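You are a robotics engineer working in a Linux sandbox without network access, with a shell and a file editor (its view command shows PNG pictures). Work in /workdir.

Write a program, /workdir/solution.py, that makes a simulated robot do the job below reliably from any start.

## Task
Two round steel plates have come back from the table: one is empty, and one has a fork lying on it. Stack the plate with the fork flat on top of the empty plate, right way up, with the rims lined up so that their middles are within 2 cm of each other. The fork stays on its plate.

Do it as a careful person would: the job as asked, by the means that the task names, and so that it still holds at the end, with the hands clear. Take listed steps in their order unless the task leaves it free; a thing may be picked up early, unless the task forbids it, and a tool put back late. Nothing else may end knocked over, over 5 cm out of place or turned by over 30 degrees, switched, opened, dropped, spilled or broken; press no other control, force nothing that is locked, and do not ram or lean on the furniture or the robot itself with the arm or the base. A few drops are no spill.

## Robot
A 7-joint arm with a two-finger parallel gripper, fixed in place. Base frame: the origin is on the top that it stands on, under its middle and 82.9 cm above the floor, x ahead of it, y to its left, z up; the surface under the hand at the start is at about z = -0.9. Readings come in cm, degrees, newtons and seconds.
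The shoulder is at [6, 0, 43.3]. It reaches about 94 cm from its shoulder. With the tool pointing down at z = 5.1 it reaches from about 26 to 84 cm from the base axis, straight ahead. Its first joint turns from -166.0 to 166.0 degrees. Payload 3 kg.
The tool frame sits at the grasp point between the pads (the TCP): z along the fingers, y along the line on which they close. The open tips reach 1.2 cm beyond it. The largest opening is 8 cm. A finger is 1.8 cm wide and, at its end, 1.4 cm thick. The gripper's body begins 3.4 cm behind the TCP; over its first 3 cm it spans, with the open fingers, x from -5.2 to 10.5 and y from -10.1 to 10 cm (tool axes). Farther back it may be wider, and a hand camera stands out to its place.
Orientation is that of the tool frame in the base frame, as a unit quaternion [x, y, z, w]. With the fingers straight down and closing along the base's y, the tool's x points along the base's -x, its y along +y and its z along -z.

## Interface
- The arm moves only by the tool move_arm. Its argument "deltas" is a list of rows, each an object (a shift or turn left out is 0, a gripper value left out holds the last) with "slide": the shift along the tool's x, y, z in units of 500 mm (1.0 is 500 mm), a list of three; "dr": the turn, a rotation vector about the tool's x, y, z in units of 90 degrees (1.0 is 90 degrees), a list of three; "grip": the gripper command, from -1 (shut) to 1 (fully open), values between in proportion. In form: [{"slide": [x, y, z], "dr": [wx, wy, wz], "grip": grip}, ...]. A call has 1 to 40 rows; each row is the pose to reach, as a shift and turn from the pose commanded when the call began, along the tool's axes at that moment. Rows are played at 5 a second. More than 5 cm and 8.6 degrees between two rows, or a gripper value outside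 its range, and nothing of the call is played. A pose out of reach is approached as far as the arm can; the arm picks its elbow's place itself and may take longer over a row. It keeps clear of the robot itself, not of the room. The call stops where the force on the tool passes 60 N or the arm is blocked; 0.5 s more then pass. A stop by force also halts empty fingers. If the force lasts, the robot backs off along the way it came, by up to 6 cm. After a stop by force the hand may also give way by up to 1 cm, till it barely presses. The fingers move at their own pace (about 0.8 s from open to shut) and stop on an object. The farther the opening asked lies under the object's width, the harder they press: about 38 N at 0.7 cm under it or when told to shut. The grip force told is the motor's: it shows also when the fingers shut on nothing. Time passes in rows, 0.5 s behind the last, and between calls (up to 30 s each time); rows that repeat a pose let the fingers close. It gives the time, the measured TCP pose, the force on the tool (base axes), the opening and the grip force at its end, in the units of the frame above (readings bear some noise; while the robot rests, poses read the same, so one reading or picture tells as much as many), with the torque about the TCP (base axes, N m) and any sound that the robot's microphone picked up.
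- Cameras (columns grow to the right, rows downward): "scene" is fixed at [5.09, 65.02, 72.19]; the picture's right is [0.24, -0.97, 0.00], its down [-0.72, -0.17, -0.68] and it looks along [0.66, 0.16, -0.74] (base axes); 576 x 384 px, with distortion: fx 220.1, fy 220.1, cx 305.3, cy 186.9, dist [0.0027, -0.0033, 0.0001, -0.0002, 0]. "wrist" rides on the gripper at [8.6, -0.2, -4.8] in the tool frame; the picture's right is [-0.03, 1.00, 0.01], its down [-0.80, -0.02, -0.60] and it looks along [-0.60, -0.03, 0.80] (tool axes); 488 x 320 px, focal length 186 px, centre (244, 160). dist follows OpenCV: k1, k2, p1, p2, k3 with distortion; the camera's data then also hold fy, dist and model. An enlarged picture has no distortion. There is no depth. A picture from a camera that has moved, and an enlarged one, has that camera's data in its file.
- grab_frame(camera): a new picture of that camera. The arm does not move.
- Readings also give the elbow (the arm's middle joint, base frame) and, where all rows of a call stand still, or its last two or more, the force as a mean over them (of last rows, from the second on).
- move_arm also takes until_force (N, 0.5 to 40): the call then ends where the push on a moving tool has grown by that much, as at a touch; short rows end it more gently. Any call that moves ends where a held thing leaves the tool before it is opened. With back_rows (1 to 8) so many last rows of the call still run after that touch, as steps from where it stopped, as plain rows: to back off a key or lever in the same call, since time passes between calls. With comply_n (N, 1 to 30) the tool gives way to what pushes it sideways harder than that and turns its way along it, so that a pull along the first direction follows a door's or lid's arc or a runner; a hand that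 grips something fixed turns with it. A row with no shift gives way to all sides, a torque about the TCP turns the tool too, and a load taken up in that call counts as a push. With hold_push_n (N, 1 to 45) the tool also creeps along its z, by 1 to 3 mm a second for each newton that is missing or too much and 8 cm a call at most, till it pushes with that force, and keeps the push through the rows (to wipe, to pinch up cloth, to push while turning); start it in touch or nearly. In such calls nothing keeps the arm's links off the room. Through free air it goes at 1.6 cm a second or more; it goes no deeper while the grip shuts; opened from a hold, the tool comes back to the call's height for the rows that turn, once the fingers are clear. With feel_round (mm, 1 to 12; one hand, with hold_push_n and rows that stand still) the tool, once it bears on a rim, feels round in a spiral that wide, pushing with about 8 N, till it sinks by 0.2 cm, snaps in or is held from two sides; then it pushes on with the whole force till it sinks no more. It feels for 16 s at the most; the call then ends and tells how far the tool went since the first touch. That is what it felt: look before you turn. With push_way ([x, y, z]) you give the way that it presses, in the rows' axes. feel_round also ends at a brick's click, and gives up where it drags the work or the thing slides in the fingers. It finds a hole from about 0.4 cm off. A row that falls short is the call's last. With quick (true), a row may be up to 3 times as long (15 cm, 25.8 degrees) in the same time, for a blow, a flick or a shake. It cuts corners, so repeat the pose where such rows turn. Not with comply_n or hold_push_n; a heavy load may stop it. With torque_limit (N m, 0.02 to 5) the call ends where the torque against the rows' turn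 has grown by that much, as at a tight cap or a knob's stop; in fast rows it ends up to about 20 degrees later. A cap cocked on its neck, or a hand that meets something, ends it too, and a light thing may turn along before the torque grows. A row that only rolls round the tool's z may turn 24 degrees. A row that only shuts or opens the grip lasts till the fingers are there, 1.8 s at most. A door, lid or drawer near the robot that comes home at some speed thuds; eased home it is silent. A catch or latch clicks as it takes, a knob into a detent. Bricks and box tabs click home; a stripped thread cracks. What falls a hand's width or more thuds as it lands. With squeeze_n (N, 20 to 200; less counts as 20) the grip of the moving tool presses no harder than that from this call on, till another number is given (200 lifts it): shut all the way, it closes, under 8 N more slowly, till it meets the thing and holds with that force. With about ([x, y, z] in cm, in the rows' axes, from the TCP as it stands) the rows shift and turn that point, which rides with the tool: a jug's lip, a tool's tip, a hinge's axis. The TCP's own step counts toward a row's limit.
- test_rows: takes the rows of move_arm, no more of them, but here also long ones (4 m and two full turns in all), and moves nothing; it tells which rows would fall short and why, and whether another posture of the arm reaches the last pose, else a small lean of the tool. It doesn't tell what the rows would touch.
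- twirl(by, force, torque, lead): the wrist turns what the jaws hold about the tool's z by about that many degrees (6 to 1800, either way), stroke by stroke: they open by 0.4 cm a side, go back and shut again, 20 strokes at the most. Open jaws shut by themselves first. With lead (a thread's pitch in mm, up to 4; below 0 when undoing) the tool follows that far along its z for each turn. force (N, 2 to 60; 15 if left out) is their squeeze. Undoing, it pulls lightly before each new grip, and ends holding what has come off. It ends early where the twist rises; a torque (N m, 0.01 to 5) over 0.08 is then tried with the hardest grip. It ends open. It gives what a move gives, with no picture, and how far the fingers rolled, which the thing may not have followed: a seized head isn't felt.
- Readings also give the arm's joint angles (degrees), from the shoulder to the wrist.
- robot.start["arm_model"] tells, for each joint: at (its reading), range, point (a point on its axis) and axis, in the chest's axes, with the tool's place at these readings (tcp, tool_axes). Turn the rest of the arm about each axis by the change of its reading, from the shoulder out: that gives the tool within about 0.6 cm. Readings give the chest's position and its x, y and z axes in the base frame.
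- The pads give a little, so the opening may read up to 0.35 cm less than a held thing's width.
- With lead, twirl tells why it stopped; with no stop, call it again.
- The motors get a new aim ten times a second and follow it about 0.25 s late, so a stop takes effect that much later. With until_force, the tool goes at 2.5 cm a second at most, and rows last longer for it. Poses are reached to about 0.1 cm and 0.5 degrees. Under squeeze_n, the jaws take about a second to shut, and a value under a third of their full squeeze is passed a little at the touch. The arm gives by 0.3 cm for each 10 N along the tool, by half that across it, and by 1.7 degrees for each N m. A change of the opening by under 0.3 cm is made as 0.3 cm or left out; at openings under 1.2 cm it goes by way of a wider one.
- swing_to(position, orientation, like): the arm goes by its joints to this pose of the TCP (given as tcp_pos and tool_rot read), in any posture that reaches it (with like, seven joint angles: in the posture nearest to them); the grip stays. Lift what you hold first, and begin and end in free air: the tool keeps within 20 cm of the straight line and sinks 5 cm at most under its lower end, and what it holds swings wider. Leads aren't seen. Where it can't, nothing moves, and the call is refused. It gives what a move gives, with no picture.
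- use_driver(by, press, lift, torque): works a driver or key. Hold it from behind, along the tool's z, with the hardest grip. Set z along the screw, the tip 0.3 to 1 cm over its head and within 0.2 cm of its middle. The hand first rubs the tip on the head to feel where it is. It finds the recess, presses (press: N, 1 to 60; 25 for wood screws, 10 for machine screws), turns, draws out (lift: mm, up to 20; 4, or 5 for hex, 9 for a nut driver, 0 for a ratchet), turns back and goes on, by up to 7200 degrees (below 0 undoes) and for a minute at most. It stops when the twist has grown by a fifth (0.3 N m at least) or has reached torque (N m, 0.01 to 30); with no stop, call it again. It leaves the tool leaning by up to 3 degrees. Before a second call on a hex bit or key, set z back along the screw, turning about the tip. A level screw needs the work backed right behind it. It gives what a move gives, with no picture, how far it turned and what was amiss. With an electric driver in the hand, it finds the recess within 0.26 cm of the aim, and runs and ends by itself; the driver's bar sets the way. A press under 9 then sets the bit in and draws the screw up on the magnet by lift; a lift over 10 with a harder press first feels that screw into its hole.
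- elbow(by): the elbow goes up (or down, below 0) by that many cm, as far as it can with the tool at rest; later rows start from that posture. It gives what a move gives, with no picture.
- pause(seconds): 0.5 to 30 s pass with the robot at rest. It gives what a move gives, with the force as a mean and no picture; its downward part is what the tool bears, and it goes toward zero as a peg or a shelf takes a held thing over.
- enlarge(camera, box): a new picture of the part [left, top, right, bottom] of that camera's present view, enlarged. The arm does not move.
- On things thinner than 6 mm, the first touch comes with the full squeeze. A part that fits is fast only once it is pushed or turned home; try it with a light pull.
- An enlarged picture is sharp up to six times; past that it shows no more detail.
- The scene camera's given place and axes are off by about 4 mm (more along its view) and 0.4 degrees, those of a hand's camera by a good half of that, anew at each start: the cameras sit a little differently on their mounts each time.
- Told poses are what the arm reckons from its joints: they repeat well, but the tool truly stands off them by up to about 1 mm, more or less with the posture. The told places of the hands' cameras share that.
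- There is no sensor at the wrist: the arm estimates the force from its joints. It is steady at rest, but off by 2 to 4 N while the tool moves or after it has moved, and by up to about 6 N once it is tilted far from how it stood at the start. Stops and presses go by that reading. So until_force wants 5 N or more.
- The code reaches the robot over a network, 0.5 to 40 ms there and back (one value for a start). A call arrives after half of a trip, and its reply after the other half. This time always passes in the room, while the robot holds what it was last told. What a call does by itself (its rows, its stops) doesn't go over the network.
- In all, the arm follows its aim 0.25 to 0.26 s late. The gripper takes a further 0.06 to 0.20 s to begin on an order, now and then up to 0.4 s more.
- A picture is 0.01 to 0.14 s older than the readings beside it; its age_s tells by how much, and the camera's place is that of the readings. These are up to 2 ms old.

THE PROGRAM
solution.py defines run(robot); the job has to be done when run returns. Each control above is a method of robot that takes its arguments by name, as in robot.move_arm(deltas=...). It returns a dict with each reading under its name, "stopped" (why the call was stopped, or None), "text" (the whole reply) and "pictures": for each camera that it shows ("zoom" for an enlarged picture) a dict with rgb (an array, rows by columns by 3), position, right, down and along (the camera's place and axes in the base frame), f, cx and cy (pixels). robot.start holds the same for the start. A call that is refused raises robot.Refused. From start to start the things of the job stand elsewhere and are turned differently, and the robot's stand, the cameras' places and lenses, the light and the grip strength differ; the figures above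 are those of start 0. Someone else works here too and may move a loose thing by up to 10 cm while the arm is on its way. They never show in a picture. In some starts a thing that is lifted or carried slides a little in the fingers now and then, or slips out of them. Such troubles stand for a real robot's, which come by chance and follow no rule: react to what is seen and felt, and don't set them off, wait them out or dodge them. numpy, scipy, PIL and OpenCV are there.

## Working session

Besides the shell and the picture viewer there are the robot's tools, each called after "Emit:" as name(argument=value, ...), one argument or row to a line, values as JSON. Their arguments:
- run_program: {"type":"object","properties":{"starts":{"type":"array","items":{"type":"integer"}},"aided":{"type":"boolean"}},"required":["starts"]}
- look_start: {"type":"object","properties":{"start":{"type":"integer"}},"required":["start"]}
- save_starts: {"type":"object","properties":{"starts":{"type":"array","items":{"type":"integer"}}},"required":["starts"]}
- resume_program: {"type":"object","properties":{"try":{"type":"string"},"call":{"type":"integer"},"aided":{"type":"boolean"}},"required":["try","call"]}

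Start 0 reads:
time: 0.0
tcp_pos: [34.71, 33.93, 24.39]
tool_rot: [0.0, 1.0, 0.0, 0.0]
wrist_force: [0.0, 0.0, 0.0]
torque: [0.0, 0.0, 0.0]
opening: 8.0
grasp_force: 0.0
joint angles: [49.6, 2.5, 0.2, 148.2, 0.0, 29.3, 49.8]
elbow: [12.2, 7.31, 74.5]
chest position: [0.01, 0.01, 43.31]
chest axes: [[1.0, 0.0001, 0.0], [-0.0001, 1.0, 0.0], [0.0, 0.0, 1.0]]
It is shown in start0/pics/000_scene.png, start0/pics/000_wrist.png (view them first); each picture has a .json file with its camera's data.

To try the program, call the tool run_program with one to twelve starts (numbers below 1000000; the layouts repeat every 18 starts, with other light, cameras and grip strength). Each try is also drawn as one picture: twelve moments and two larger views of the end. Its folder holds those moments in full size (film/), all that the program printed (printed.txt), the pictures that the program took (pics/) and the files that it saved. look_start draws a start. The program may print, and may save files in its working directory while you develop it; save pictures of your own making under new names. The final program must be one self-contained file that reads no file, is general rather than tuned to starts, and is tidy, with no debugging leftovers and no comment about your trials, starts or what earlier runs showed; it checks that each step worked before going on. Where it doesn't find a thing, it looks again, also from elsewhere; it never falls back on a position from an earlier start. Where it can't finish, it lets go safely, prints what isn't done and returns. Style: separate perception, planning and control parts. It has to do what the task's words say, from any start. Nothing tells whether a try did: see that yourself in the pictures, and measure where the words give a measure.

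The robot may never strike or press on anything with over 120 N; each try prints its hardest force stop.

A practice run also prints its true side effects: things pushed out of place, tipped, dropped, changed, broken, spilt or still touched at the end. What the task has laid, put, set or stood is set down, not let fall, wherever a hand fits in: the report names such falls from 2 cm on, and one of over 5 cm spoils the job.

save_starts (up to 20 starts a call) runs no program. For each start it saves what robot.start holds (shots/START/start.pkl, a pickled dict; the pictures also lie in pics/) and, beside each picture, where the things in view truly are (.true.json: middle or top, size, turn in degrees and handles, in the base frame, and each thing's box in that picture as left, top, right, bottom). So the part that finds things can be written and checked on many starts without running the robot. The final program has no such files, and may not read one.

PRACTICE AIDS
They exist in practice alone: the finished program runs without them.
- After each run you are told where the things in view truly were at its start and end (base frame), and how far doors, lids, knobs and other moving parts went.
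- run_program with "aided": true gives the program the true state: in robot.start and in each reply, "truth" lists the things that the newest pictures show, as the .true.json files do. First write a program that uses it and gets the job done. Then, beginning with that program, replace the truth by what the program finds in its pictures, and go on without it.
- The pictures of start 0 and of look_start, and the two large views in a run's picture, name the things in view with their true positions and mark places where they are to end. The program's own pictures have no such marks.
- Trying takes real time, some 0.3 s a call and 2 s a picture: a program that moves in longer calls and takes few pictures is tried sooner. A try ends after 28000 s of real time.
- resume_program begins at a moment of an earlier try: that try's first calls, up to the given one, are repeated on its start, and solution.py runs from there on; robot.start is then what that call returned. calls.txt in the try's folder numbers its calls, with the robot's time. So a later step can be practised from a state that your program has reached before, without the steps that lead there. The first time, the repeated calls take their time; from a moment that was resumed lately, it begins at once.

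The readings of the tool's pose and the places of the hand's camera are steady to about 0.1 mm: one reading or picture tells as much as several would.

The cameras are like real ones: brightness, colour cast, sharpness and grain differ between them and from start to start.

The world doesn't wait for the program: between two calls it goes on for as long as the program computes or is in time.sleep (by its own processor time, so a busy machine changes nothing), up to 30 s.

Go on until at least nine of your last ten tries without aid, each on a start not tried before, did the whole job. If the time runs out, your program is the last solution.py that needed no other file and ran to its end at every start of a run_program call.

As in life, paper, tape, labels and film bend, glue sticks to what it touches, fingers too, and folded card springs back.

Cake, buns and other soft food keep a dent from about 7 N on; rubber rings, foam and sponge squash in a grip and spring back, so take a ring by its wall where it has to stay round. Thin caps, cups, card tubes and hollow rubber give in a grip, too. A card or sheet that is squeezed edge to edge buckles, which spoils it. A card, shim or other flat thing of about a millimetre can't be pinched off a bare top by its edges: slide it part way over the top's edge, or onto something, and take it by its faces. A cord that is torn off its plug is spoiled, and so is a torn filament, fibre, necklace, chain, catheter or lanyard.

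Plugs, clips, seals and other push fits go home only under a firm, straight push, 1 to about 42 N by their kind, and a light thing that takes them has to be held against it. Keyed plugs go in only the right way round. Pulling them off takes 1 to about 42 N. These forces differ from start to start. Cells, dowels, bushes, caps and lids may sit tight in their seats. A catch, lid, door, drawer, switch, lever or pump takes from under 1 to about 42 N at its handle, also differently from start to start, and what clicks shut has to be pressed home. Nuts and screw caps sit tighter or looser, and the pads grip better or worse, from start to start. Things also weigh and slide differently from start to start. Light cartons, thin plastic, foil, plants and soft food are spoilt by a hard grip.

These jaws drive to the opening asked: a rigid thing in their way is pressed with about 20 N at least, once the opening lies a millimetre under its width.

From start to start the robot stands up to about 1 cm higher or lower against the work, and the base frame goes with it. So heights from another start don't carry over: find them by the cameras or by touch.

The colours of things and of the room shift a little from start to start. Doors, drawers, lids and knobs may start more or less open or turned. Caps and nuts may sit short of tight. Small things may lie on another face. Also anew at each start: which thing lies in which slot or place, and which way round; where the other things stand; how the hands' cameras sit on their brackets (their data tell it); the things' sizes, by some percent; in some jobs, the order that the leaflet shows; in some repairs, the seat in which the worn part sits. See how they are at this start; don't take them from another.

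```bash
cd /workdir; ls -laR . | head -50; cat start0/pics/*.json; nproc; python3 -c "import cv2, scipy, numpy; print(cv2.__version__, scipy.__version__, numpy.__version__)"
```

```text
.:
total 16
drwxr-xr-x  4 agent agent 4096 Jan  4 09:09 .
drwxr-xr-x 22 root  root  4096 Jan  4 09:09 ..
drwxr-xr-x  2 agent agent 4096 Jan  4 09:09 pics
drwxr-xr-x  3 agent agent 4096 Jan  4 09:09 start0

./pics:
total 8
drwxr-xr-x 2 agent agent 4096 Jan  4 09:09 .
drwxr-xr-x 4 agent agent 4096 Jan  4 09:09 ..

./start0:
total 12
drwxr-xr-x 3 agent agent 4096 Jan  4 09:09 .
drwxr-xr-x 4 agent agent 4096 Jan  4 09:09 ..
drwxr-xr-x 2 agent agent 4096 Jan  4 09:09 pics

./start0/pics:
total 596
drwxr-xr-x 2 agent agent   4096 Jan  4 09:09 .
drwxr-xr-x 3 agent agent   4096 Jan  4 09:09 ..
-rw-r--r-- 1 agent agent    271 Jan  1  1970 000_scene.json
-rw-r--r-- 1 agent agent 379645 Jan  1  1970 000_scene.png
-rw-r--r-- 1 agent agent    197 Jan  1  1970 000_wrist.json
-rw-r--r-- 1 agent agent 210315 Jan  1  1970 000_wrist.png
{"position": [5.09, 65.02, 72.19], "right": [0.237, -0.9715, 0.0], "down": [-0.7159, -0.1746, -0.676], "along": [0.6567, 0.1602, -0.7369], "f": 220.1, "cx": 305.3, "cy": 186.9, "fy": 220.1, "dist": [0.0027, -0.0033, 0.0001, -0.0002, 0], "model": "radial", "age_s": 0.097}{"position": [26.19, 33.75, 29.21], "right": [0.0326, 0.9994, -0.0077], "down": [0.7984, -0.0214, 0.6017], "along": [0.6011, -0.0258, -0.7987], "f": 186.1, "cx": 244.0, "cy": 160.0, "age_s": 0.046}2
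4.12.0 1.16.1 2.3.5
```

View /workdir/start0/pics/000_scene.png

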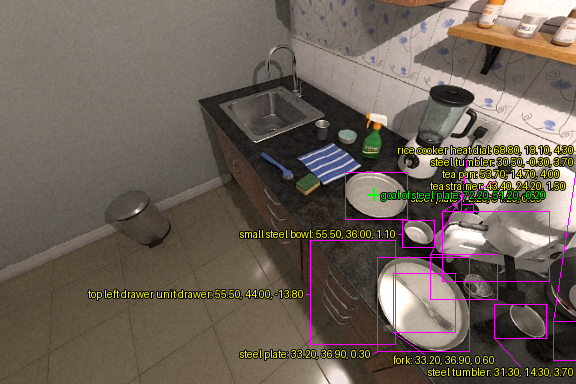

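View /workdir/start0/pics/000_wrist.png

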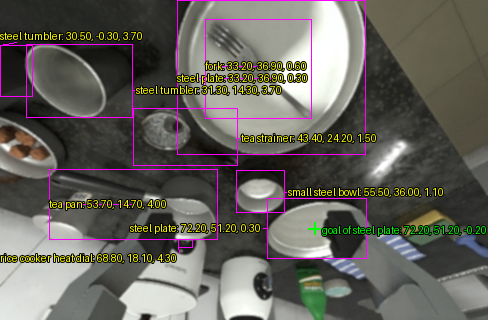

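Emit:
save_starts(
  starts=[0,1,2,3,4,5,6,7,8,9,10,11,12,13,14,15,16,17],
)

```text
shots/0: start.pkl, pics/000_scene.true.json, pics/000_wrist.true.json
shots/1: start.pkl, pics/000_scene.true.json, pics/000_wrist.true.json
shots/2: start.pkl, pics/000_scene.true.json, pics/000_wrist.true.json
shots/3: start.pkl, pics/000_scene.true.json, pics/000_wrist.true.json
shots/4: start.pkl, pics/000_scene.true.json, pics/000_wrist.true.json
shots/5: start.pkl, pics/000_scene.true.json, pics/000_wrist.true.json
shots/6: start.pkl, pics/000_scene.true.json, pics/000_wrist.true.json
shots/7: start.pkl, pics/000_scene.true.json, pics/000_wrist.true.json
shots/8: start.pkl, pics/000_scene.true.json, pics/000_wrist.true.json
shots/9: start.pkl, pics/000_scene.true.json, pics/000_wrist.true.json
shots/10: start.pkl, pics/000_scene.true.json, pics/000_wrist.true.json
shots/11: start.pkl, pics/000_scene.true.json, pics/000_wrist.true.json
shots/12: start.pkl, pics/000_scene.true.json, pics/000_wrist.true.json
shots/13: start.pkl, pics/000_scene.true.json, pics/000_wrist.true.json
shots/14: start.pkl, pics/000_scene.true.json, pics/000_wrist.true.json
shots/15: start.pkl, pics/000_scene.true.json, pics/000_wrist.true.json
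shots/16: start.pkl, pics/000_scene.true.json, pics/000_wrist.true.json
shots/17: start.pkl, pics/000_scene.true.json, pics/000_wrist.true.json
```

```bash
cd /workdir; ls -R shots/0; cat shots/0/pics/000_scene.true.json; echo; cat shots/0/pics/000_wrist.true.json; python3 -c "
import pickle
d=pickle.load(open('shots/0/start.pkl','rb'))
for k,v in d.items():
    if k=='pictures':
        for c,p in v.items(): print(c,{a:(b if a!='rgb' else (b.shape,b.dtype)) for a,b in p.items()})
    else: print(k,repr(v))
"
```

```text
shots/0:
pics
start.pkl

shots/0/pics:
000_scene.json
000_scene.png
000_scene.true.json
000_wrist.json
000_wrist.png
000_wrist.true.json
{"time_s": 0.0, "things": [{"name": "steel plate", "centre": [33.2, 36.9, 0.3], "size": [25.2, 24.6, 2.5], "yaw": -131.0, "tilt": 0, "foot_top_z": [-0.9, 1.6], "box": [377, 257, 469, 351]}, {"name": "steel plate", "centre": [72.2, 51.2, 0.3], "size": [25.2, 24.6, 2.5], "yaw": -63.0, "tilt": 0, "foot_top_z": [-0.9, 1.6], "box": [345, 172, 407, 219]}, {"name": "fork", "centre": [33.2, 36.9, 0.6], "size": [19.5, 2.5, 2.2], "yaw": -131.0, "tilt": 0, "foot_top_z": [-0.5, 1.7], "handles": [[35.0, 39.0, 0.2]], "box": [393, 273, 455, 332]}, {"name": "tea strainer", "centre": [43.4, 24.2, 1.5], "size": [18.7, 6.6, 4.8], "yaw": -131.0, "tilt": 0, "foot_top_z": [-0.9, 3.9], "handles": [[46.0, 27.3, 0.5]], "box": [430, 254, 497, 299]}, {"name": "steel tumbler", "centre": [31.3, 14.3, 3.7], "size": [7.4, 7.2, 9.2], "yaw": -121.0, "tilt": 0, "foot_top_z": [-0.9, 8.3], "box": [494, 304, 546, 338]}, {"name": "small steel bowl", "centre": [55.5, 36.0, 1.1], "size": [9.6, 9.4, 4.1], "yaw": -117.0, "tilt": 0, "foot_top_z": [-0.9, 3.1], "box": [402, 220, 434, 247]}, {"name": "tea pan", "centre": [53.7, 14.7, 4.0], "size": [28.8, 14.5, 9.8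], "yaw": -134.0, "tilt": 0, "foot_top_z": [-0.9, 8.9], "handles": [[48.1, 8.2, 6.7]], "box": [442, 211, 549, 281]}, {"name": "steel tumbler", "centre": [30.5, -0.3, 3.7], "size": [7.4, 7.2, 9.2], "yaw": -119.0, "tilt": 0, "foot_top_z": [-0.9, 8.3], "box": [553, 321, 613, 360]}, {"name": "rice cooker heat dial", "centre": [68.8, 18.1, 4.3], "handles": [[68.9, 18.0, 4.3]], "moves": "turns", "axis": [-0.76, 0.65, 0.0], "pivot": [69.6, 17.4, 4.3], "now": 210.0, "shut_open": [210.0, 0.0], "box": [461, 204, 473, 212]}, {"name": "top left drawer unit drawer", "centre": [55.5, 44.0, -13.8], "handles": [[36.7, 60.1, -12.1]], "moves": "slides", "axis": [-0.76, 0.65, 0.0], "now": 0.0, "shut_open": [0.0, 47.5], "box": [310, 240, 395, 344]}]}
{"time_s": 0.0, "things": [{"name": "steel plate", "centre": [33.2, 36.9, 0.3], "size": [25.2, 24.6, 2.5], "yaw": -131.0, "tilt": 0, "foot_top_z": [-0.9, 1.6], "box": [177, 0, 365, 154]}, {"name": "steel plate", "centre": [72.2, 51.2, 0.3], "size": [25.2, 24.6, 2.5], "yaw": -63.0, "tilt": 0, "foot_top_z": [-0.9, 1.6], "box": [267, 198, 366, 258]}, {"name": "fork", "centre": [33.2, 36.9, 0.6], "size": [19.5, 2.5, 2.2], "yaw": -131.0, "tilt": 0, "foot_top_z": [-0.5, 1.7], "handles": [[35.0, 39.0, 0.2]], "box": [205, 19, 311, 118]}, {"name": "tea strainer", "centre": [43.4, 24.2, 1.5], "size": [18.7, 6.6, 4.8], "yaw": -131.0, "tilt": 0, "foot_top_z": [-0.9, 3.9], "handles": [[46.0, 27.3, 0.5]], "box": [133, 108, 237, 165]}, {"name": "steel tumbler", "centre": [31.3, 14.3, 3.7], "size": [7.4, 7.2, 9.2], "yaw": -121.0, "tilt": 0, "foot_top_z": [-0.9, 8.3], "box": [26, 44, 132, 117]}, {"name": "small steel bowl", "centre": [55.5, 36.0, 1.1], "size": [9.6, 9.4, 4.1], "yaw": -117.0, "tilt": 0, "foot_top_z": [-0.9, 3.1], "box": [236, 170, 284, 212]}, {"name":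 "tea pan", "centre": [53.7, 14.7, 4.0], "size": [28.8, 14.5, 9.8], "yaw": -134.0, "tilt": 0, "foot_top_z": [-0.9, 8.9], "handles": [[48.1, 8.2, 6.7]], "box": [49, 169, 217, 239]}, {"name": "steel tumbler", "centre": [30.5, -0.3, 3.7], "size": [7.4, 7.2, 9.2], "yaw": -119.0, "tilt": 0, "foot_top_z": [-0.9, 8.3], "box": [0, 45, 32, 96]}, {"name": "rice cooker heat dial", "centre": [68.8, 18.1, 4.3], "handles": [[68.9, 18.0, 4.3]], "moves": "turns", "axis": [-0.76, 0.65, 0.0], "pivot": [69.6, 17.4, 4.3], "now": 210.0, "shut_open": [210.0, 0.0], "box": [178, 239, 192, 247]}, {"name": "top left drawer unit drawer", "centre": [55.5, 44.0, -13.8], "handles": [[36.7, 60.1, -12.1]], "moves": "slides", "axis": [-0.76, 0.65, 0.0], "now": 0.0, "shut_open": [0.0, 47.5]}]}stopped None
text 'time: 0.0\ntcp_pos: [34.71, 33.93, 24.39]\ntool_rot: [0.0, 1.0, 0.0, 0.0]\nwrist_force: [0.0, 0.0, 0.0]\ntorque: [0.0, 0.0, 0.0]\nopening: 8.0\ngrasp_force: 0.0\njoint angles: [49.6, 2.5, 0.2, 148.2, 0.0, 29.3, 49.8]\nelbow: [12.2, 7.31, 74.5]\nchest position: [0.01, 0.01, 43.31]\nchest axes: [[1.0, 0.0001, 0.0], [-0.0001, 1.0, 0.0], [0.0, 0.0, 1.0]]'
time 0.0
tcp_pos [34.71, 33.93, 24.39]
tool_rot [0.0, 1.0, 0.0, 0.0]
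wrist_force [0.0, 0.0, 0.0]
torque [0.0, 0.0, 0.0]
opening 8.0
grasp_force 0.0
joint angles [49.6, 2.5, 0.2, 148.2, 0.0, 29.3, 49.8]
elbow [12.2, 7.31, 74.5]
chest position [0.01, 0.01, 43.31]
chest axes [[1.0, 0.0001, 0.0], [-0.0001, 1.0, 0.0], [0.0, 0.0, 1.0]]
scene {'position': array([ 5.09, 65.02, 72.19]), 'right': array([ 0.237 , -0.9715,  0.    ]), 'down': array([-0.7159, -0.1746, -0.676 ]), 'along': array([ 0.6567,  0.1602, -0.7369]), 'f': 220.1, 'cx': 305.3, 'cy': 186.9, 'fy': 220.1, 'dist': array([ 0.0027, -0.0033,  0.0001, -0.0002,  0.    ]), 'model': 'radial', 'age_s': 0.097, 'rgb': ((384, 576, 3), dtype('uint8'))}
wrist {'position': array([26.19, 33.75, 29.21]), 'right': array([ 0.0326,  0.9994, -0.0077]), 'down': array([ 0.7984, -0.0214,  0.6017]), 'along': array([ 0.6011, -0.0258, -0.7987]), 'f': 186.1, 'cx': 244.0, 'cy': 160.0, 'age_s': 0.046, 'rgb': ((320, 488, 3), dtype('uint8'))}
arm_model {'at': [49.57, 2.48, 0.19, 148.16, 0.01, 29.35, 49.77], 'range': [[-164.0, 164.0], [-99.0, 99.0], [-164.0, 164.0], [6.0, 174.0], [-164.0, 164.0], [-33.0, 179.0], [-209.0, 119.0]], 'point': [[6.0, 0.0, 0.0], [6.0, 0.0, 0.0], [6.89, 1.04, 31.57], [12.21, 7.33, 31.22], [29.02, 27.19, 1.79], [29.02, 27.19, 1.79], [34.7, 33.91, -8.9]], 'axis': [[0.0, 0.0, 1.0], [-0.7611, 0.6486, 0.0], [0.0281, 0.0329, 0.9991], [-0.7633, 0.6461, 0.0001], [0.3167, 0.3743, -0.8716], [-0.7632, 0.6462, 0.0002], [0.0, 0.0003, -1.0]], 'slides': [False, False, False, False, False, False, False], 'tcp': [34.7, 33.92, -18.9], 'tool_axes': [[-1.0, 0.0003, 0.0], [0.0003, 1.0, 0.0003], [0.0, 0.0003, -1.0]]}
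```

```bash
cd /workdir; cat > lay.py <<'E'
import pickle,json,numpy as np,cv2,sys
from PIL import Image
import matplotlib
E
python3 -c "import matplotlib; print(matplotlib.__version__)"; python3 -c "
import pickle,json,numpy as np
for s in range(18):
    d=pickle.load(open(f'shots/{s}/start.pkl','rb'))
    th={}
    T=json.load(open(f'shots/{s}/pics/000_scene.true.json'))['things']
    W=json.load(open(f'shots/{s}/pics/000_wrist.true.json'))['things']
    p=d['pictures']['scene']
    print(s,d['tcp_pos'],d['tool_rot'],p['position'],p['along'],p['f'],p['rgb'].shape, d['pictures']['wrist']['f'],d['pictures']['wrist']['rgb'].shape)
    for t in T:
        if t['name'] in('steel plate','fork'): print('    ',t['name'],t['centre'],t['size'],t['yaw'],t['tilt'],t['foot_top_z'],t.get('box'), 'r=%.1f'%np.hypot(*t['centre'][:2]))
    print('    ',sorted(set(t['name'] for t in T+W)))
"
python3 -c "
from PIL import Image
for k in range(3):
    im=Image.new('RGB',(576*3,384*2))
    for i in range(6):
        im.paste(Image.open(f'shots/{k*6+i}/pics/000_scene.png'),(576*(i%3),384*(i//3)))
    im.save(f'm{k}.png')
"
```

```text
0 [34.71, 33.93, 24.39] [0.0, 1.0, 0.0, 0.0] [ 5.09 65.02 72.19] [ 0.6567  0.1602 -0.7369] 220.1 (384, 576, 3) 186.1 (320, 488, 3)
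     steel plate [33.2, 36.9, 0.3] [25.2, 24.6, 2.5] -131.0 0 [-0.9, 1.6] [377, 257, 469, 351] r=49.6
     steel plate [72.2, 51.2, 0.3] [25.2, 24.6, 2.5] -63.0 0 [-0.9, 1.6] [345, 172, 407, 219] r=88.5
     fork [33.2, 36.9, 0.6] [19.5, 2.5, 2.2] -131.0 0 [-0.5, 1.7] [393, 273, 455, 332] r=49.6
     ['fork', 'rice cooker heat dial', 'small steel bowl', 'steel plate', 'steel tumbler', 'tea pan', 'tea strainer', 'top left drawer unit drawer']
1 [42.87, 34.98, 20.43] [0.001, 1.0, 0.0, 0.0] [21.99 64.93 56.82] [-0.0295 -0.578  -0.8155] 242.2 (384, 576, 3) 180.6 (320, 488, 3)
     steel plate [31.4, 33.1, 1.0] [25.2, 24.6, 2.5] -134.0 0 [-0.3, 2.2] [192, 174, 291, 260] r=45.6
     steel plate [73.7, 43.8, 1.0] [25.2, 24.6, 2.5] 48.0 0 [-0.3, 2.2] [-3, 211, 118, 321] r=85.7
     fork [31.4, 33.1, 1.2] [19.5, 2.5, 2.2] -134.0 0 [0.1, 2.3] [214, 187, 270, 243] r=45.6
     ['fork', 'rice cooker heat dial', 'rice cooker lid', 'small steel bowl', 'steel plate', 'steel tumbler', 'tea pan', 'tea strainer', 'top left drawer unit drawer']
2 [44.17, 30.86, 27.64] [-0.002, 1.0, 0.0, 0.0] [22.05 64.94 56.41] [ 0.397  -0.5455 -0.7382] 283.8 (384, 576, 3) 189.2 (320, 488, 3)
     steel plate [34.0, 30.8, 0.6] [25.2, 24.6, 2.5] -138.0 0 [-0.7, 1.8] [294, 197, 407, 296] r=45.9
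     steel plate [72.2, 44.0, 0.6] [25.2, 24.6, 2.5] 28.0 0 [-0.7, 1.8] [141, 166, 243, 244] r=84.6
     fork [34.0, 30.8, 0.8] [19.5, 2.5, 2.2] -138.0 0 [-0.3, 1.9] [307, 233, 393, 251] r=45.9
     ['fork', 'rice cooker heat dial', 'small steel bowl', 'steel plate', 'steel tumbler', 'tea pan', 'tea strainer', 'top left drawer unit drawer']
3 [48.22, 4.89, 30.79] [0.002, 1.0, 0.001, 0.0] [22.07 64.93 56.69] [ 0.5591 -0.5496 -0.6207] 257.0 (384, 576, 3) 160.4 (320, 488, 3)
     steel plate [38.5, 36.2, 0.8] [25.2, 24.6, 2.5] -137.0 0 [-0.4, 2.1] [259, 242, 371, 345] r=52.8
     steel plate [71.6, 47.0, 0.8] [25.2, 24.6, 2.5] -42.0 0 [-0.4, 2.1] [149, 202, 242, 274] r=85.6
     ['jaggery bowl', 'lump of jaggery', 'red gas valve', 'rice cooker heat dial', 'rice cooker lid', 'rice tin', 'rice tin lid', 'steel plate', 'steel tumbler', 'tea pan', 'tea strainer']
4 [34.73, 37.13, 23.1] [0.0, 1.0, 0.0, 0.0] [ 5.05 64.9  56.72] [ 0.4283 -0.7341 -0.527 ] 298.2 (384, 576, 3) 151.9 (320, 488, 3)
     steel plate [31.6, 23.3, 0.9] [25.2, 24.6, 2.5] -138.0 0 [-0.4, 2.1] [241, 243, 349, 329] r=39.3
     steel plate [68.6, 35.2, 0.9] [25.2, 24.6, 2.5] 135.0 0 [-0.4, 2.1] [100, 223, 197, 296] r=77.1
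     fork [31.6, 23.3, 1.1] [19.5, 2.5, 2.2] -138.0 0 [0.0, 2.2] [254, 270, 336, 292] r=39.3
     ['fork', 'small steel bowl', 'steel plate', 'tea strainer', 'top left drawer unit drawer']
5 [48.51, 14.85, 23.75] [0.0, 1.0, 0.0, 0.0] [22.01 64.91 56.33] [ 0.0211 -0.7534 -0.6572] 234.9 (384, 576, 3) 188.2 (320, 488, 3)
     steel plate [30.8, 30.3, 0.5] [25.2, 24.6, 2.5] -135.0 0 [-0.8, 1.7] [221, 214, 317, 299] r=43.2
     steel plate [68.2, 38.2, 0.5] [25.2, 24.6, 2.5] 140.0 0 [-0.8, 1.7] [50, 233, 170, 333] r=78.2
     fork [30.8, 30.3, 0.7] [19.5, 2.5, 2.2] -135.0 0 [-0.4, 1.8] [239, 229, 299, 278] r=43.2
     ['fork', 'lump of jaggery', 'rice cooker', 'rice cooker heat dial', 'rice cooker lid', 'rice cooker plug', 'rice tin', 'rice tin lid', 'small steel bowl', 'steel plate', 'steel tumbler', 'tea pan', 'tea strainer']
6 [19.61, 44.99, 24.26] [-0.001, 1.0, 0.0, 0.0] [40.   64.92 56.54] [ 0.0491 -0.6199 -0.7831] 287.5 (384, 576, 3) 165.1 (320, 488, 3)
     steel plate [29.3, 23.4, 0.7] [25.2, 24.6, 2.5] -139.0 0 [-0.6, 1.9] [312, 162, 421, 250] r=37.5
     steel plate [66.7, 39.7, 0.7] [25.2, 24.6, 2.5] 42.0 0 [-0.6, 1.9] [124, 203, 251, 316] r=77.6
     fork [29.3, 23.4, 0.9] [19.5, 2.5, 2.2] -139.0 0 [-0.2, 2.0] [333, 179, 396, 227] r=37.5
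     ['fork', 'steel plate']
7 [46.92, 17.31, 27.47] [0.001, 1.0, 0.0, 0.0] [ 5.05 64.92 56.3 ] [ 0.4574 -0.6052 -0.6515] 294.2 (384, 576, 3) 181.6 (320, 488, 3)
     steel plate [31.5, 33.0, 0.4] [25.2, 24.6, 2.5] -134.0 0 [-0.8, 1.7] [226, 216, 338, 308] r=45.6
     steel plate [65.7, 47.4, 0.4] [25.2, 24.6, 2.5] 51.0 0 [-0.8, 1.7] [88, 193, 193, 271] r=81.0
     fork [31.5, 33.0, 0.7] [19.5, 2.5, 2.2] -134.0 0 [-0.4, 1.8] [240, 246, 325, 268] r=45.6
     ['fork', 'jaggery bowl', 'lump of jaggery', 'rice cooker', 'rice cooker heat dial', 'rice cooker lid', 'rice tin', 'rice tin lid', 'small steel bowl', 'steel plate', 'steel tumbler', 'tea pan', 'tea strainer']
8 [27.5, 40.01, 20.34] [-0.001, 1.0, 0.0, 0.0] [ 22.08 -49.93  56.23] [ 0.6432  0.6125 -0.4595] 283.8 (384, 576, 3) 184.7 (320, 488, 3)
     steel plate [38.2, 32.1, 0.4] [25.2, 24.6, 2.5] -136.0 0 [-0.9, 1.6] [87, 222, 178, 280] r=49.9
     steel plate [77.2, 41.1, 0.4] [25.2, 24.6, 2.5] -113.0 0 [-0.9, 1.6] [192, 180, 254, 213] r=87.5
     fork [38.2, 32.1, 0.6] [19.5, 2.5, 2.2] -136.0 0 [-0.5, 1.7] [115, 232, 150, 269] r=49.9
     ['fork', 'small steel bowl', 'steel plate', 'steel tumbler', 'tea strainer']
9 [24.74, 41.49, 24.73] [0.0, 1.0, 0.0, 0.001] [40.04 64.94 56.72] [ 0.3496 -0.534  -0.7698] 263.9 (384, 576, 3) 189.5 (320, 488, 3)
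     steel plate [24.4, 25.4, 0.9] [25.2, 24.6, 2.5] -130.0 0 [-0.4, 2.1] [370, 225, 479, 333] r=35.2
     steel plate [66.4, 37.8, 0.9] [25.2, 24.6, 2.5] 43.0 0 [-0.4, 2.1] [194, 190, 296, 275] r=76.4
     fork [24.4, 25.4, 1.1] [19.5, 2.5, 2.2] -130.0 0 [0.0, 2.2] [388, 259, 455, 290] r=35.2
     ['fork', 'small steel bowl', 'steel plate', 'tea strainer', 'top left drawer unit drawer']
10 [13.8, 38.41, 27.18] [0.001, 1.0, 0.001, 0.0] [39.97 64.94 56.98] [-0.2701 -0.4964 -0.825 ] 236.1 (384, 576, 3) 183.7 (320, 488, 3)
     steel plate [33.1, 35.0, 1.1] [25.2, 24.6, 2.5] -132.0 0 [-0.1, 2.4] [210, 184, 306, 269] r=48.2
     steel plate [75.2, 49.9, 1.1] [25.2, 24.6, 2.5] -44.0 0 [-0.1, 2.4] [17, 302, 160, 403] r=90.2
     fork [33.1, 35.0, 1.4] [19.5, 2.5, 2.2] -132.0 0 [0.3, 2.5] [246, 192, 273, 259] r=48.2
     ['fork', 'steel plate', 'steel tumbler', 'tea strainer']
11 [38.05, 30.1, 30.87] [0.0, 1.0, 0.0, 0.0] [ 5.03 64.91 73.02] [ 0.1787 -0.7287 -0.6611] 282.7 (384, 576, 3) 177.2 (320, 488, 3)
     steel plate [32.4, 31.2, 1.2] [25.2, 24.6, 2.5] -136.0 0 [-0.1, 2.4] [164, 240, 260, 327] r=45.0
     steel plate [72.0, 40.2, 1.2] [25.2, 24.6, 2.5] 55.0 0 [-0.1, 2.4] [9, 238, 116, 325] r=82.5
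     fork [32.4, 31.2, 1.4] [19.5, 2.5, 2.2] -136.0 0 [0.3, 2.5] [178, 259, 247, 300] r=45.0
     ['fork', 'rice cooker heat dial', 'small steel bowl', 'steel plate', 'steel tumbler', 'tea pan', 'tea strainer']
12 [50.06, 23.73, 23.55] [-0.001, 1.0, 0.0, 0.0] [ 5.08 64.96 56.45] [ 0.6259 -0.3458 -0.699 ] 249.1 (384, 576, 3) 158.7 (320, 488, 3)
     steel plate [32.9, 23.9, 0.6] [25.2, 24.6, 2.5] -138.0 0 [-0.6, 1.9] [325, 179, 418, 252] r=40.7
     steel plate [75.5, 32.8, 0.6] [25.2, 24.6, 2.5] -55.0 0 [-0.6, 1.9] [241, 123, 308, 166] r=82.3
     fork [32.9, 23.9, 0.8] [19.5, 2.5, 2.2] -138.0 0 [-0.2, 1.9] [335, 204, 407, 223] r=40.7
     ['blender jug', 'blender speed dial', 'fork', 'rice cooker', 'rice cooker heat dial', 'rice cooker lid', 'rice tin lid', 'small steel bowl', 'steel plate', 'steel tumbler', 'tea pan', 'tea strainer', 'top left drawer unit drawer']
13 [51.98, -2.77, 25.01] [0.0, 1.0, 0.0, 0.0] [ 5.   64.9  56.49] [ 0.0449 -0.7721 -0.6339] 245.8 (384, 576, 3) 183.7 (320, 488, 3)
     steel plate [32.9, 25.7, 0.6] [25.2, 24.6, 2.5] -136.0 0 [-0.6, 1.9] [147, 206, 245, 286] r=41.7
     steel plate [72.3, 34.3, 0.6] [25.2, 24.6, 2.5] 142.0 0 [-0.6, 1.9] [-18, 220, 95, 312] r=80.0
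     ['jaggery bowl', 'lump of jaggery', 'rice cooker', 'rice cooker heat dial', 'rice cooker lid', 'rice tin', 'rice tin lid', 'steel plate', 'steel tumbler', 'tea pan', 'tea strainer']
14 [37.74, -21.67, 22.13] [0.0, 1.0, 0.0, 0.0] [ 5.1  64.94 56.71] [ 0.7924 -0.478  -0.379 ] 285.1 (384, 576, 3) 172.4 (320, 488, 3)
     steel plate [52.8, 5.3, 0.8] [25.2, 24.6, 2.5] -174.0 0 [-0.4, 2.1] [338, 247, 424, 304] r=53.1
     steel plate [92.5, -6.8, 0.8] [25.2, 24.6, 2.5] -4.0 0 [-0.4, 2.1] [302, 201, 360, 231] r=92.7
     ['jaggery bowl', 'lemon', 'lump of jaggery', 'piece of ginger', 'rice cooker heat dial', 'rice tin', 'rice tin lid', 'steel plate', 'steel tumbler', 'tea pan', 'tea strainer']
15 [25.87, 41.01, 20.61] [0.0, 1.0, 0.0, 0.0] [40.02 64.95 56.86] [ 0.1647 -0.4104 -0.8969] 276.6 (384, 576, 3) 160.1 (320, 488, 3)
     steel plate [28.4, 29.7, 1.0] [25.2, 24.6, 2.5] -128.0 0 [-0.2, 2.3] [355, 141, 455, 242] r=41.1
     steel plate [65.8, 42.9, 1.0] [25.2, 24.6, 2.5] -27.0 0 [-0.2, 2.3] [180, 135, 292, 234] r=78.5
     fork [28.4, 29.7, 1.3] [19.5, 2.5, 2.2] -128.0 0 [0.2, 2.4] [374, 170, 432, 211] r=41.1
     ['fork', 'small steel bowl', 'steel plate', 'steel tumbler', 'tea pan', 'tea strainer']
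16 [36.06, 32.45, 23.94] [-0.001, 1.0, 0.0, 0.0] [ 5.04 50.02 72.09] [ 0.3297  0.0995 -0.9388] 278.8 (384, 576, 3) 156.0 (320, 488, 3)
     steel plate [29.9, 34.7, 0.3] [25.2, 24.6, 2.5] -131.0 0 [-1.0, 1.5] [326, 166, 423, 259] r=45.8
     steel plate [67.6, 49.1, 0.3] [25.2, 24.6, 2.5] -69.0 0 [-1.0, 1.5] [311, 54, 392, 121] r=83.5
     fork [29.9, 34.7, 0.5] [19.5, 2.5, 2.2] -131.0 0 [-0.6, 1.6] [350, 182, 401, 243] r=45.8
     ['fork', 'rice tin', 'rice tin lid', 'small steel bowl', 'steel plate', 'steel tumbler', 'tea pan', 'tea strainer', 'top left drawer unit drawer']
17 [40.51, 27.1, 25.45] [0.0, 1.0, 0.0, 0.0] [ 5.09 49.97 56.22] [ 0.7053 -0.2657 -0.6573] 228.6 (384, 576, 3) 153.9 (320, 488, 3)
     steel plate [32.1, 26.2, 0.4] [25.2, 24.6, 2.5] -137.0 0 [-0.9, 1.6] [295, 224, 391, 309] r=41.4
     steel plate [72.4, 31.6, 0.4] [25.2, 24.6, 2.5] 145.0 0 [-0.9, 1.6] [246, 160, 311, 203] r=79.0
     fork [32.1, 26.2, 0.6] [19.5, 2.5, 2.2] -137.0 0 [-0.5, 1.7] [309, 248, 379, 279] r=41.4
     ['fork', 'rice cooker heat dial', 'small steel bowl', 'steel plate', 'steel tumbler', 'tea pan', 'tea strainer', 'top left drawer unit drawer']Traceback (most recent call last):
  File "<string>", line 1, in <module>
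    import matplotlib; print(matplotlib.__version__)
    ^^^^^^^^^^^^^^^^^
ModuleNotFoundError: No module named 'matplotlib'
```

View /workdir/m0.png

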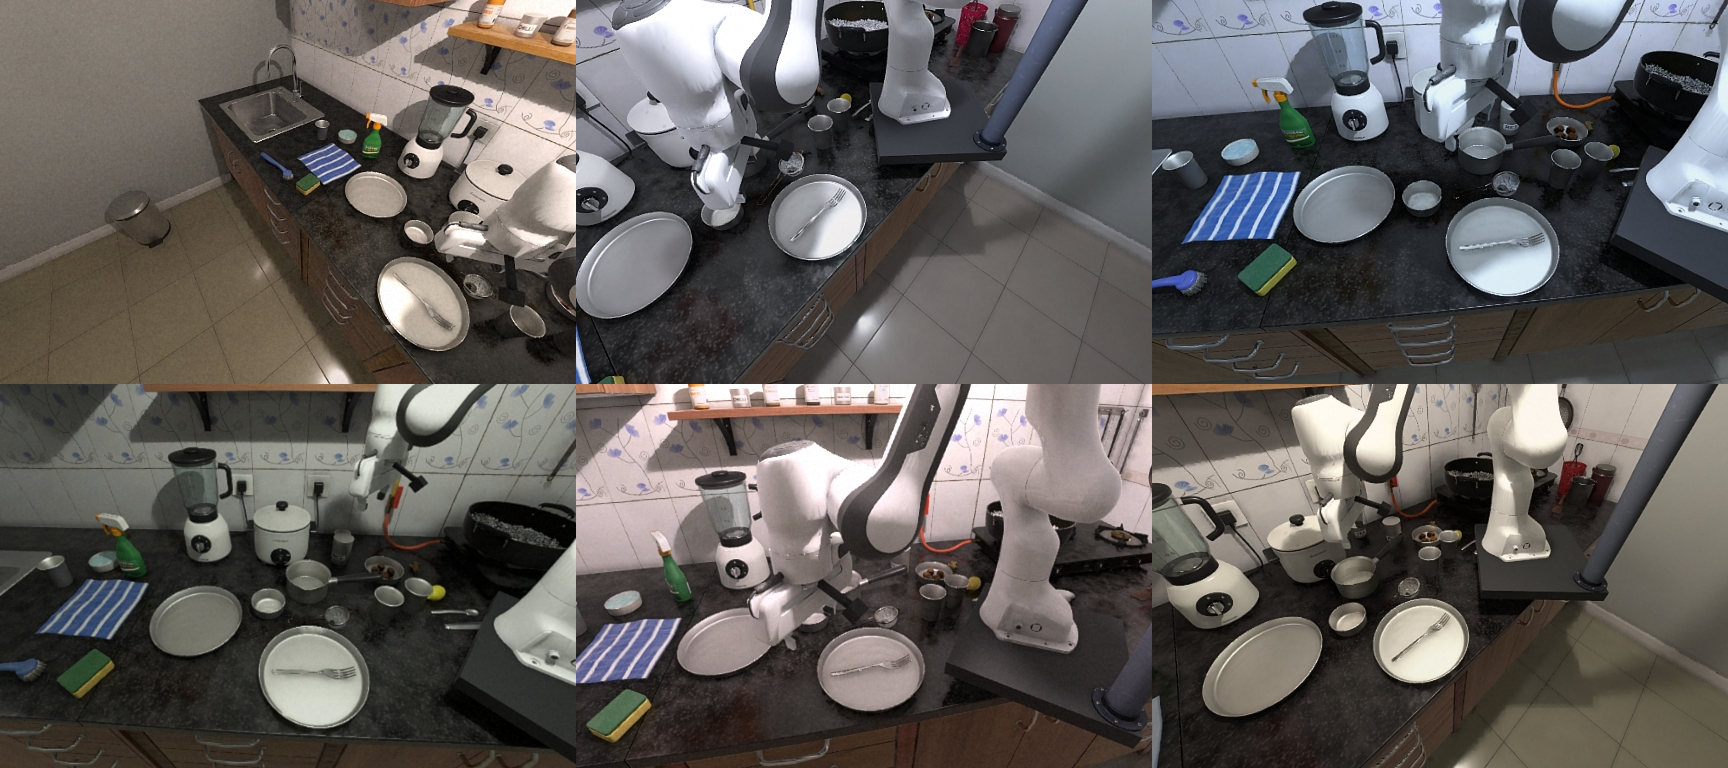

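View /workdir/m1.png

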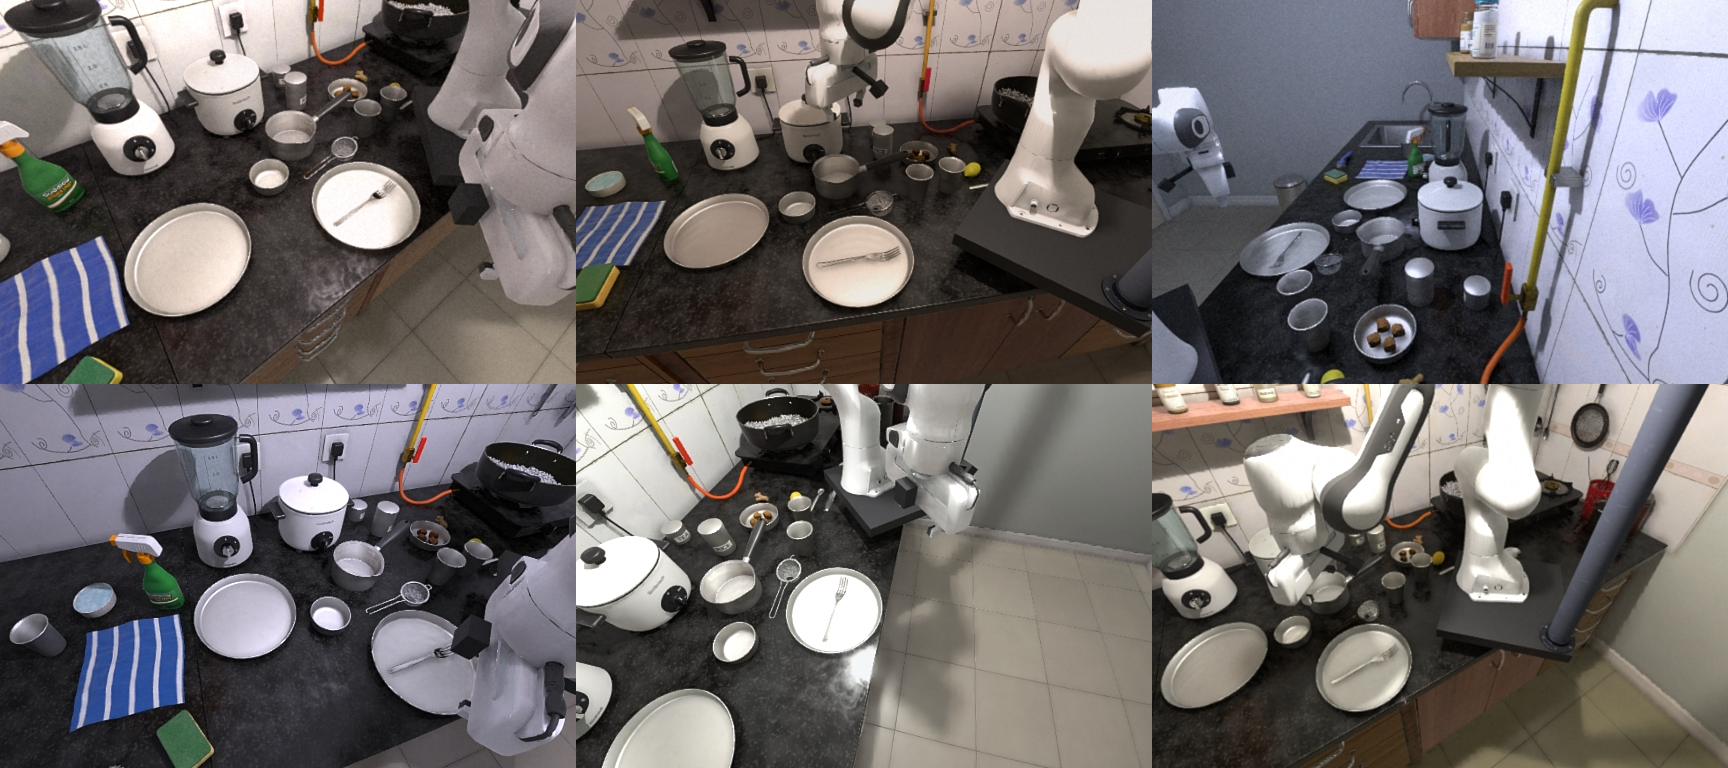

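View /workdir/m2.png

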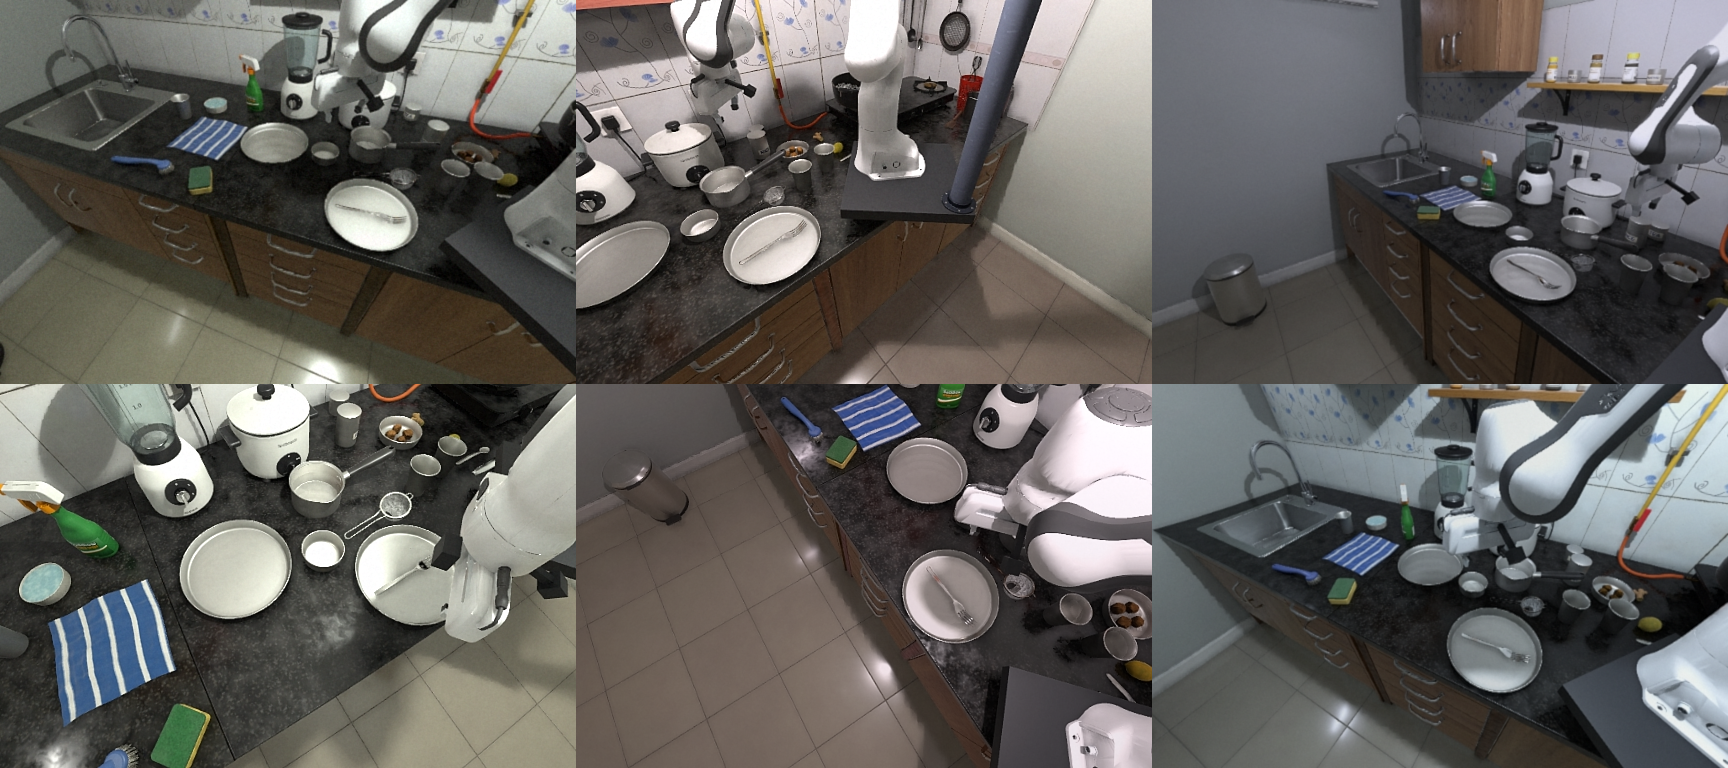

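```bash
cd /workdir; mkdir -p dev; cat > dev/base.py <<'E'
import numpy as np, pickle, cv2
from scipy.spatial.transform import Rotation as Rot
class A:
    def __init__(s,robot):
        s.r=robot; s.last=robot.start; s.n=0
    @property
    def p(s): return np.array(s.last['tcp_pos'],float)
    @property
    def R(s): return Rot.from_quat(s.last['tool_rot'])
    def rows(s,p,R,step=3.0,ang=7.0,grip=None):
        d=s.R.inv().apply(np.array(p)-s.p); w=(s.R.inv()*R).as_rotvec(degrees=True)
        n=max(1,int(np.ceil(max(np.linalg.norm(d)/step,np.linalg.norm(w)/ang))))
        rows=[{'slide':list(d*(i+1)/n/50),'dr':list(w*(i+1)/n/90)} for i in range(n)]
        if grip is not None:
            for r in rows: r['grip']=grip
        return rows
    def go(s,p,R=None,step=3.0,ang=7.0,grip=None,**k):
        R=s.R if R is None else R
        s.last=s.r.move_arm(deltas=s.rows(p,R,step,ang,grip),**k)
        s.show('go %s'%np.round(p,2)); return s.last
    def show(s,t):
        l=s.last
        print(t,'| t',l['time'],l['tcp_pos'],'F',l['wrist_force'],'T',l['torque'],'op',l['opening'],l['grasp_force'],'J',l['joint angles'],l['stopped'])
    def grip(s,g,**k):
        s.last=s.r.move_arm(deltas=[{'grip':g}],**k); s.show('grip')
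    def save(s,rep,name):
        pickle.dump(dict(rep,pictures={k:dict(v) for k,v in rep['pictures'].items()}),open(name+'.pkl','wb'))
def rimR(az,tilt,flip=False):
    a=np.radians(az);t=np.radians(tilt)
    u=np.array([np.cos(a),np.sin(a),0]);up=np.array([0,0,1.])
    z=-(up*np.cos(t)+u*np.sin(t)); y=u*np.cos(t)-up*np.sin(t)
    if flip:y=-y
    return Rot.from_matrix(np.c_[np.cross(y,z),y,z])
E
cat dev/base.py > solution.py; cat >> solution.py <<'E'
def run(robot):
    a=A(robot)
    pl=[t for t in robot.start['truth'] if t['name']=='steel plate']
    print(pl)
    c=np.array(pl[0]['centre'])
    r=robot.enlarge(camera='scene',box=[370,250,475,355]); print(r.keys(),r['text'],{k:(v if k!='rgb' else v.shape) for k,v in r['pictures']['zoom'].items()}); a.save(r,'z0')
    r=robot.enlarge(camera='scene',box=[335,165,420,225]); a.save(r,'z1')
    az=135
    u=np.array([np.cos(np.radians(az)),np.sin(np.radians(az)),0])
    R=rimR(az,0)
    r=a.go(c+12*u+[0,0,18],R); print(r.keys(), r['pictures'].keys(), r['text'])
    r=robot.grab_frame(camera='wrist'); a.save(r,'w0'); print(r.keys(), r['text'])
    a.go(c+12*u+[0,0,5],R)
    a.save(robot.grab_frame(camera='wrist'),'w1')
    a.save(robot.enlarge(camera='wrist',box=[0,0,488,320]),'w1z')
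    a.save(robot.enlarge(camera='wrist',box=[120,120,360,300]),'w1zz')
    a.go(c+12*u+[0,0,18],R)
    c=np.array(pl[1]['centre'])
    a.go(c+[-12,0,20],rimR(90,0))
    a.save(robot.enlarge(camera='wrist',box=[0,0,488,320]),'w2z')
    a.go(c+[-12,0,10],rimR(90,0))
    a.save(robot.enlarge(camera='wrist',box=[0,0,488,320]),'w3z')
E
```

```text
(no output)
```

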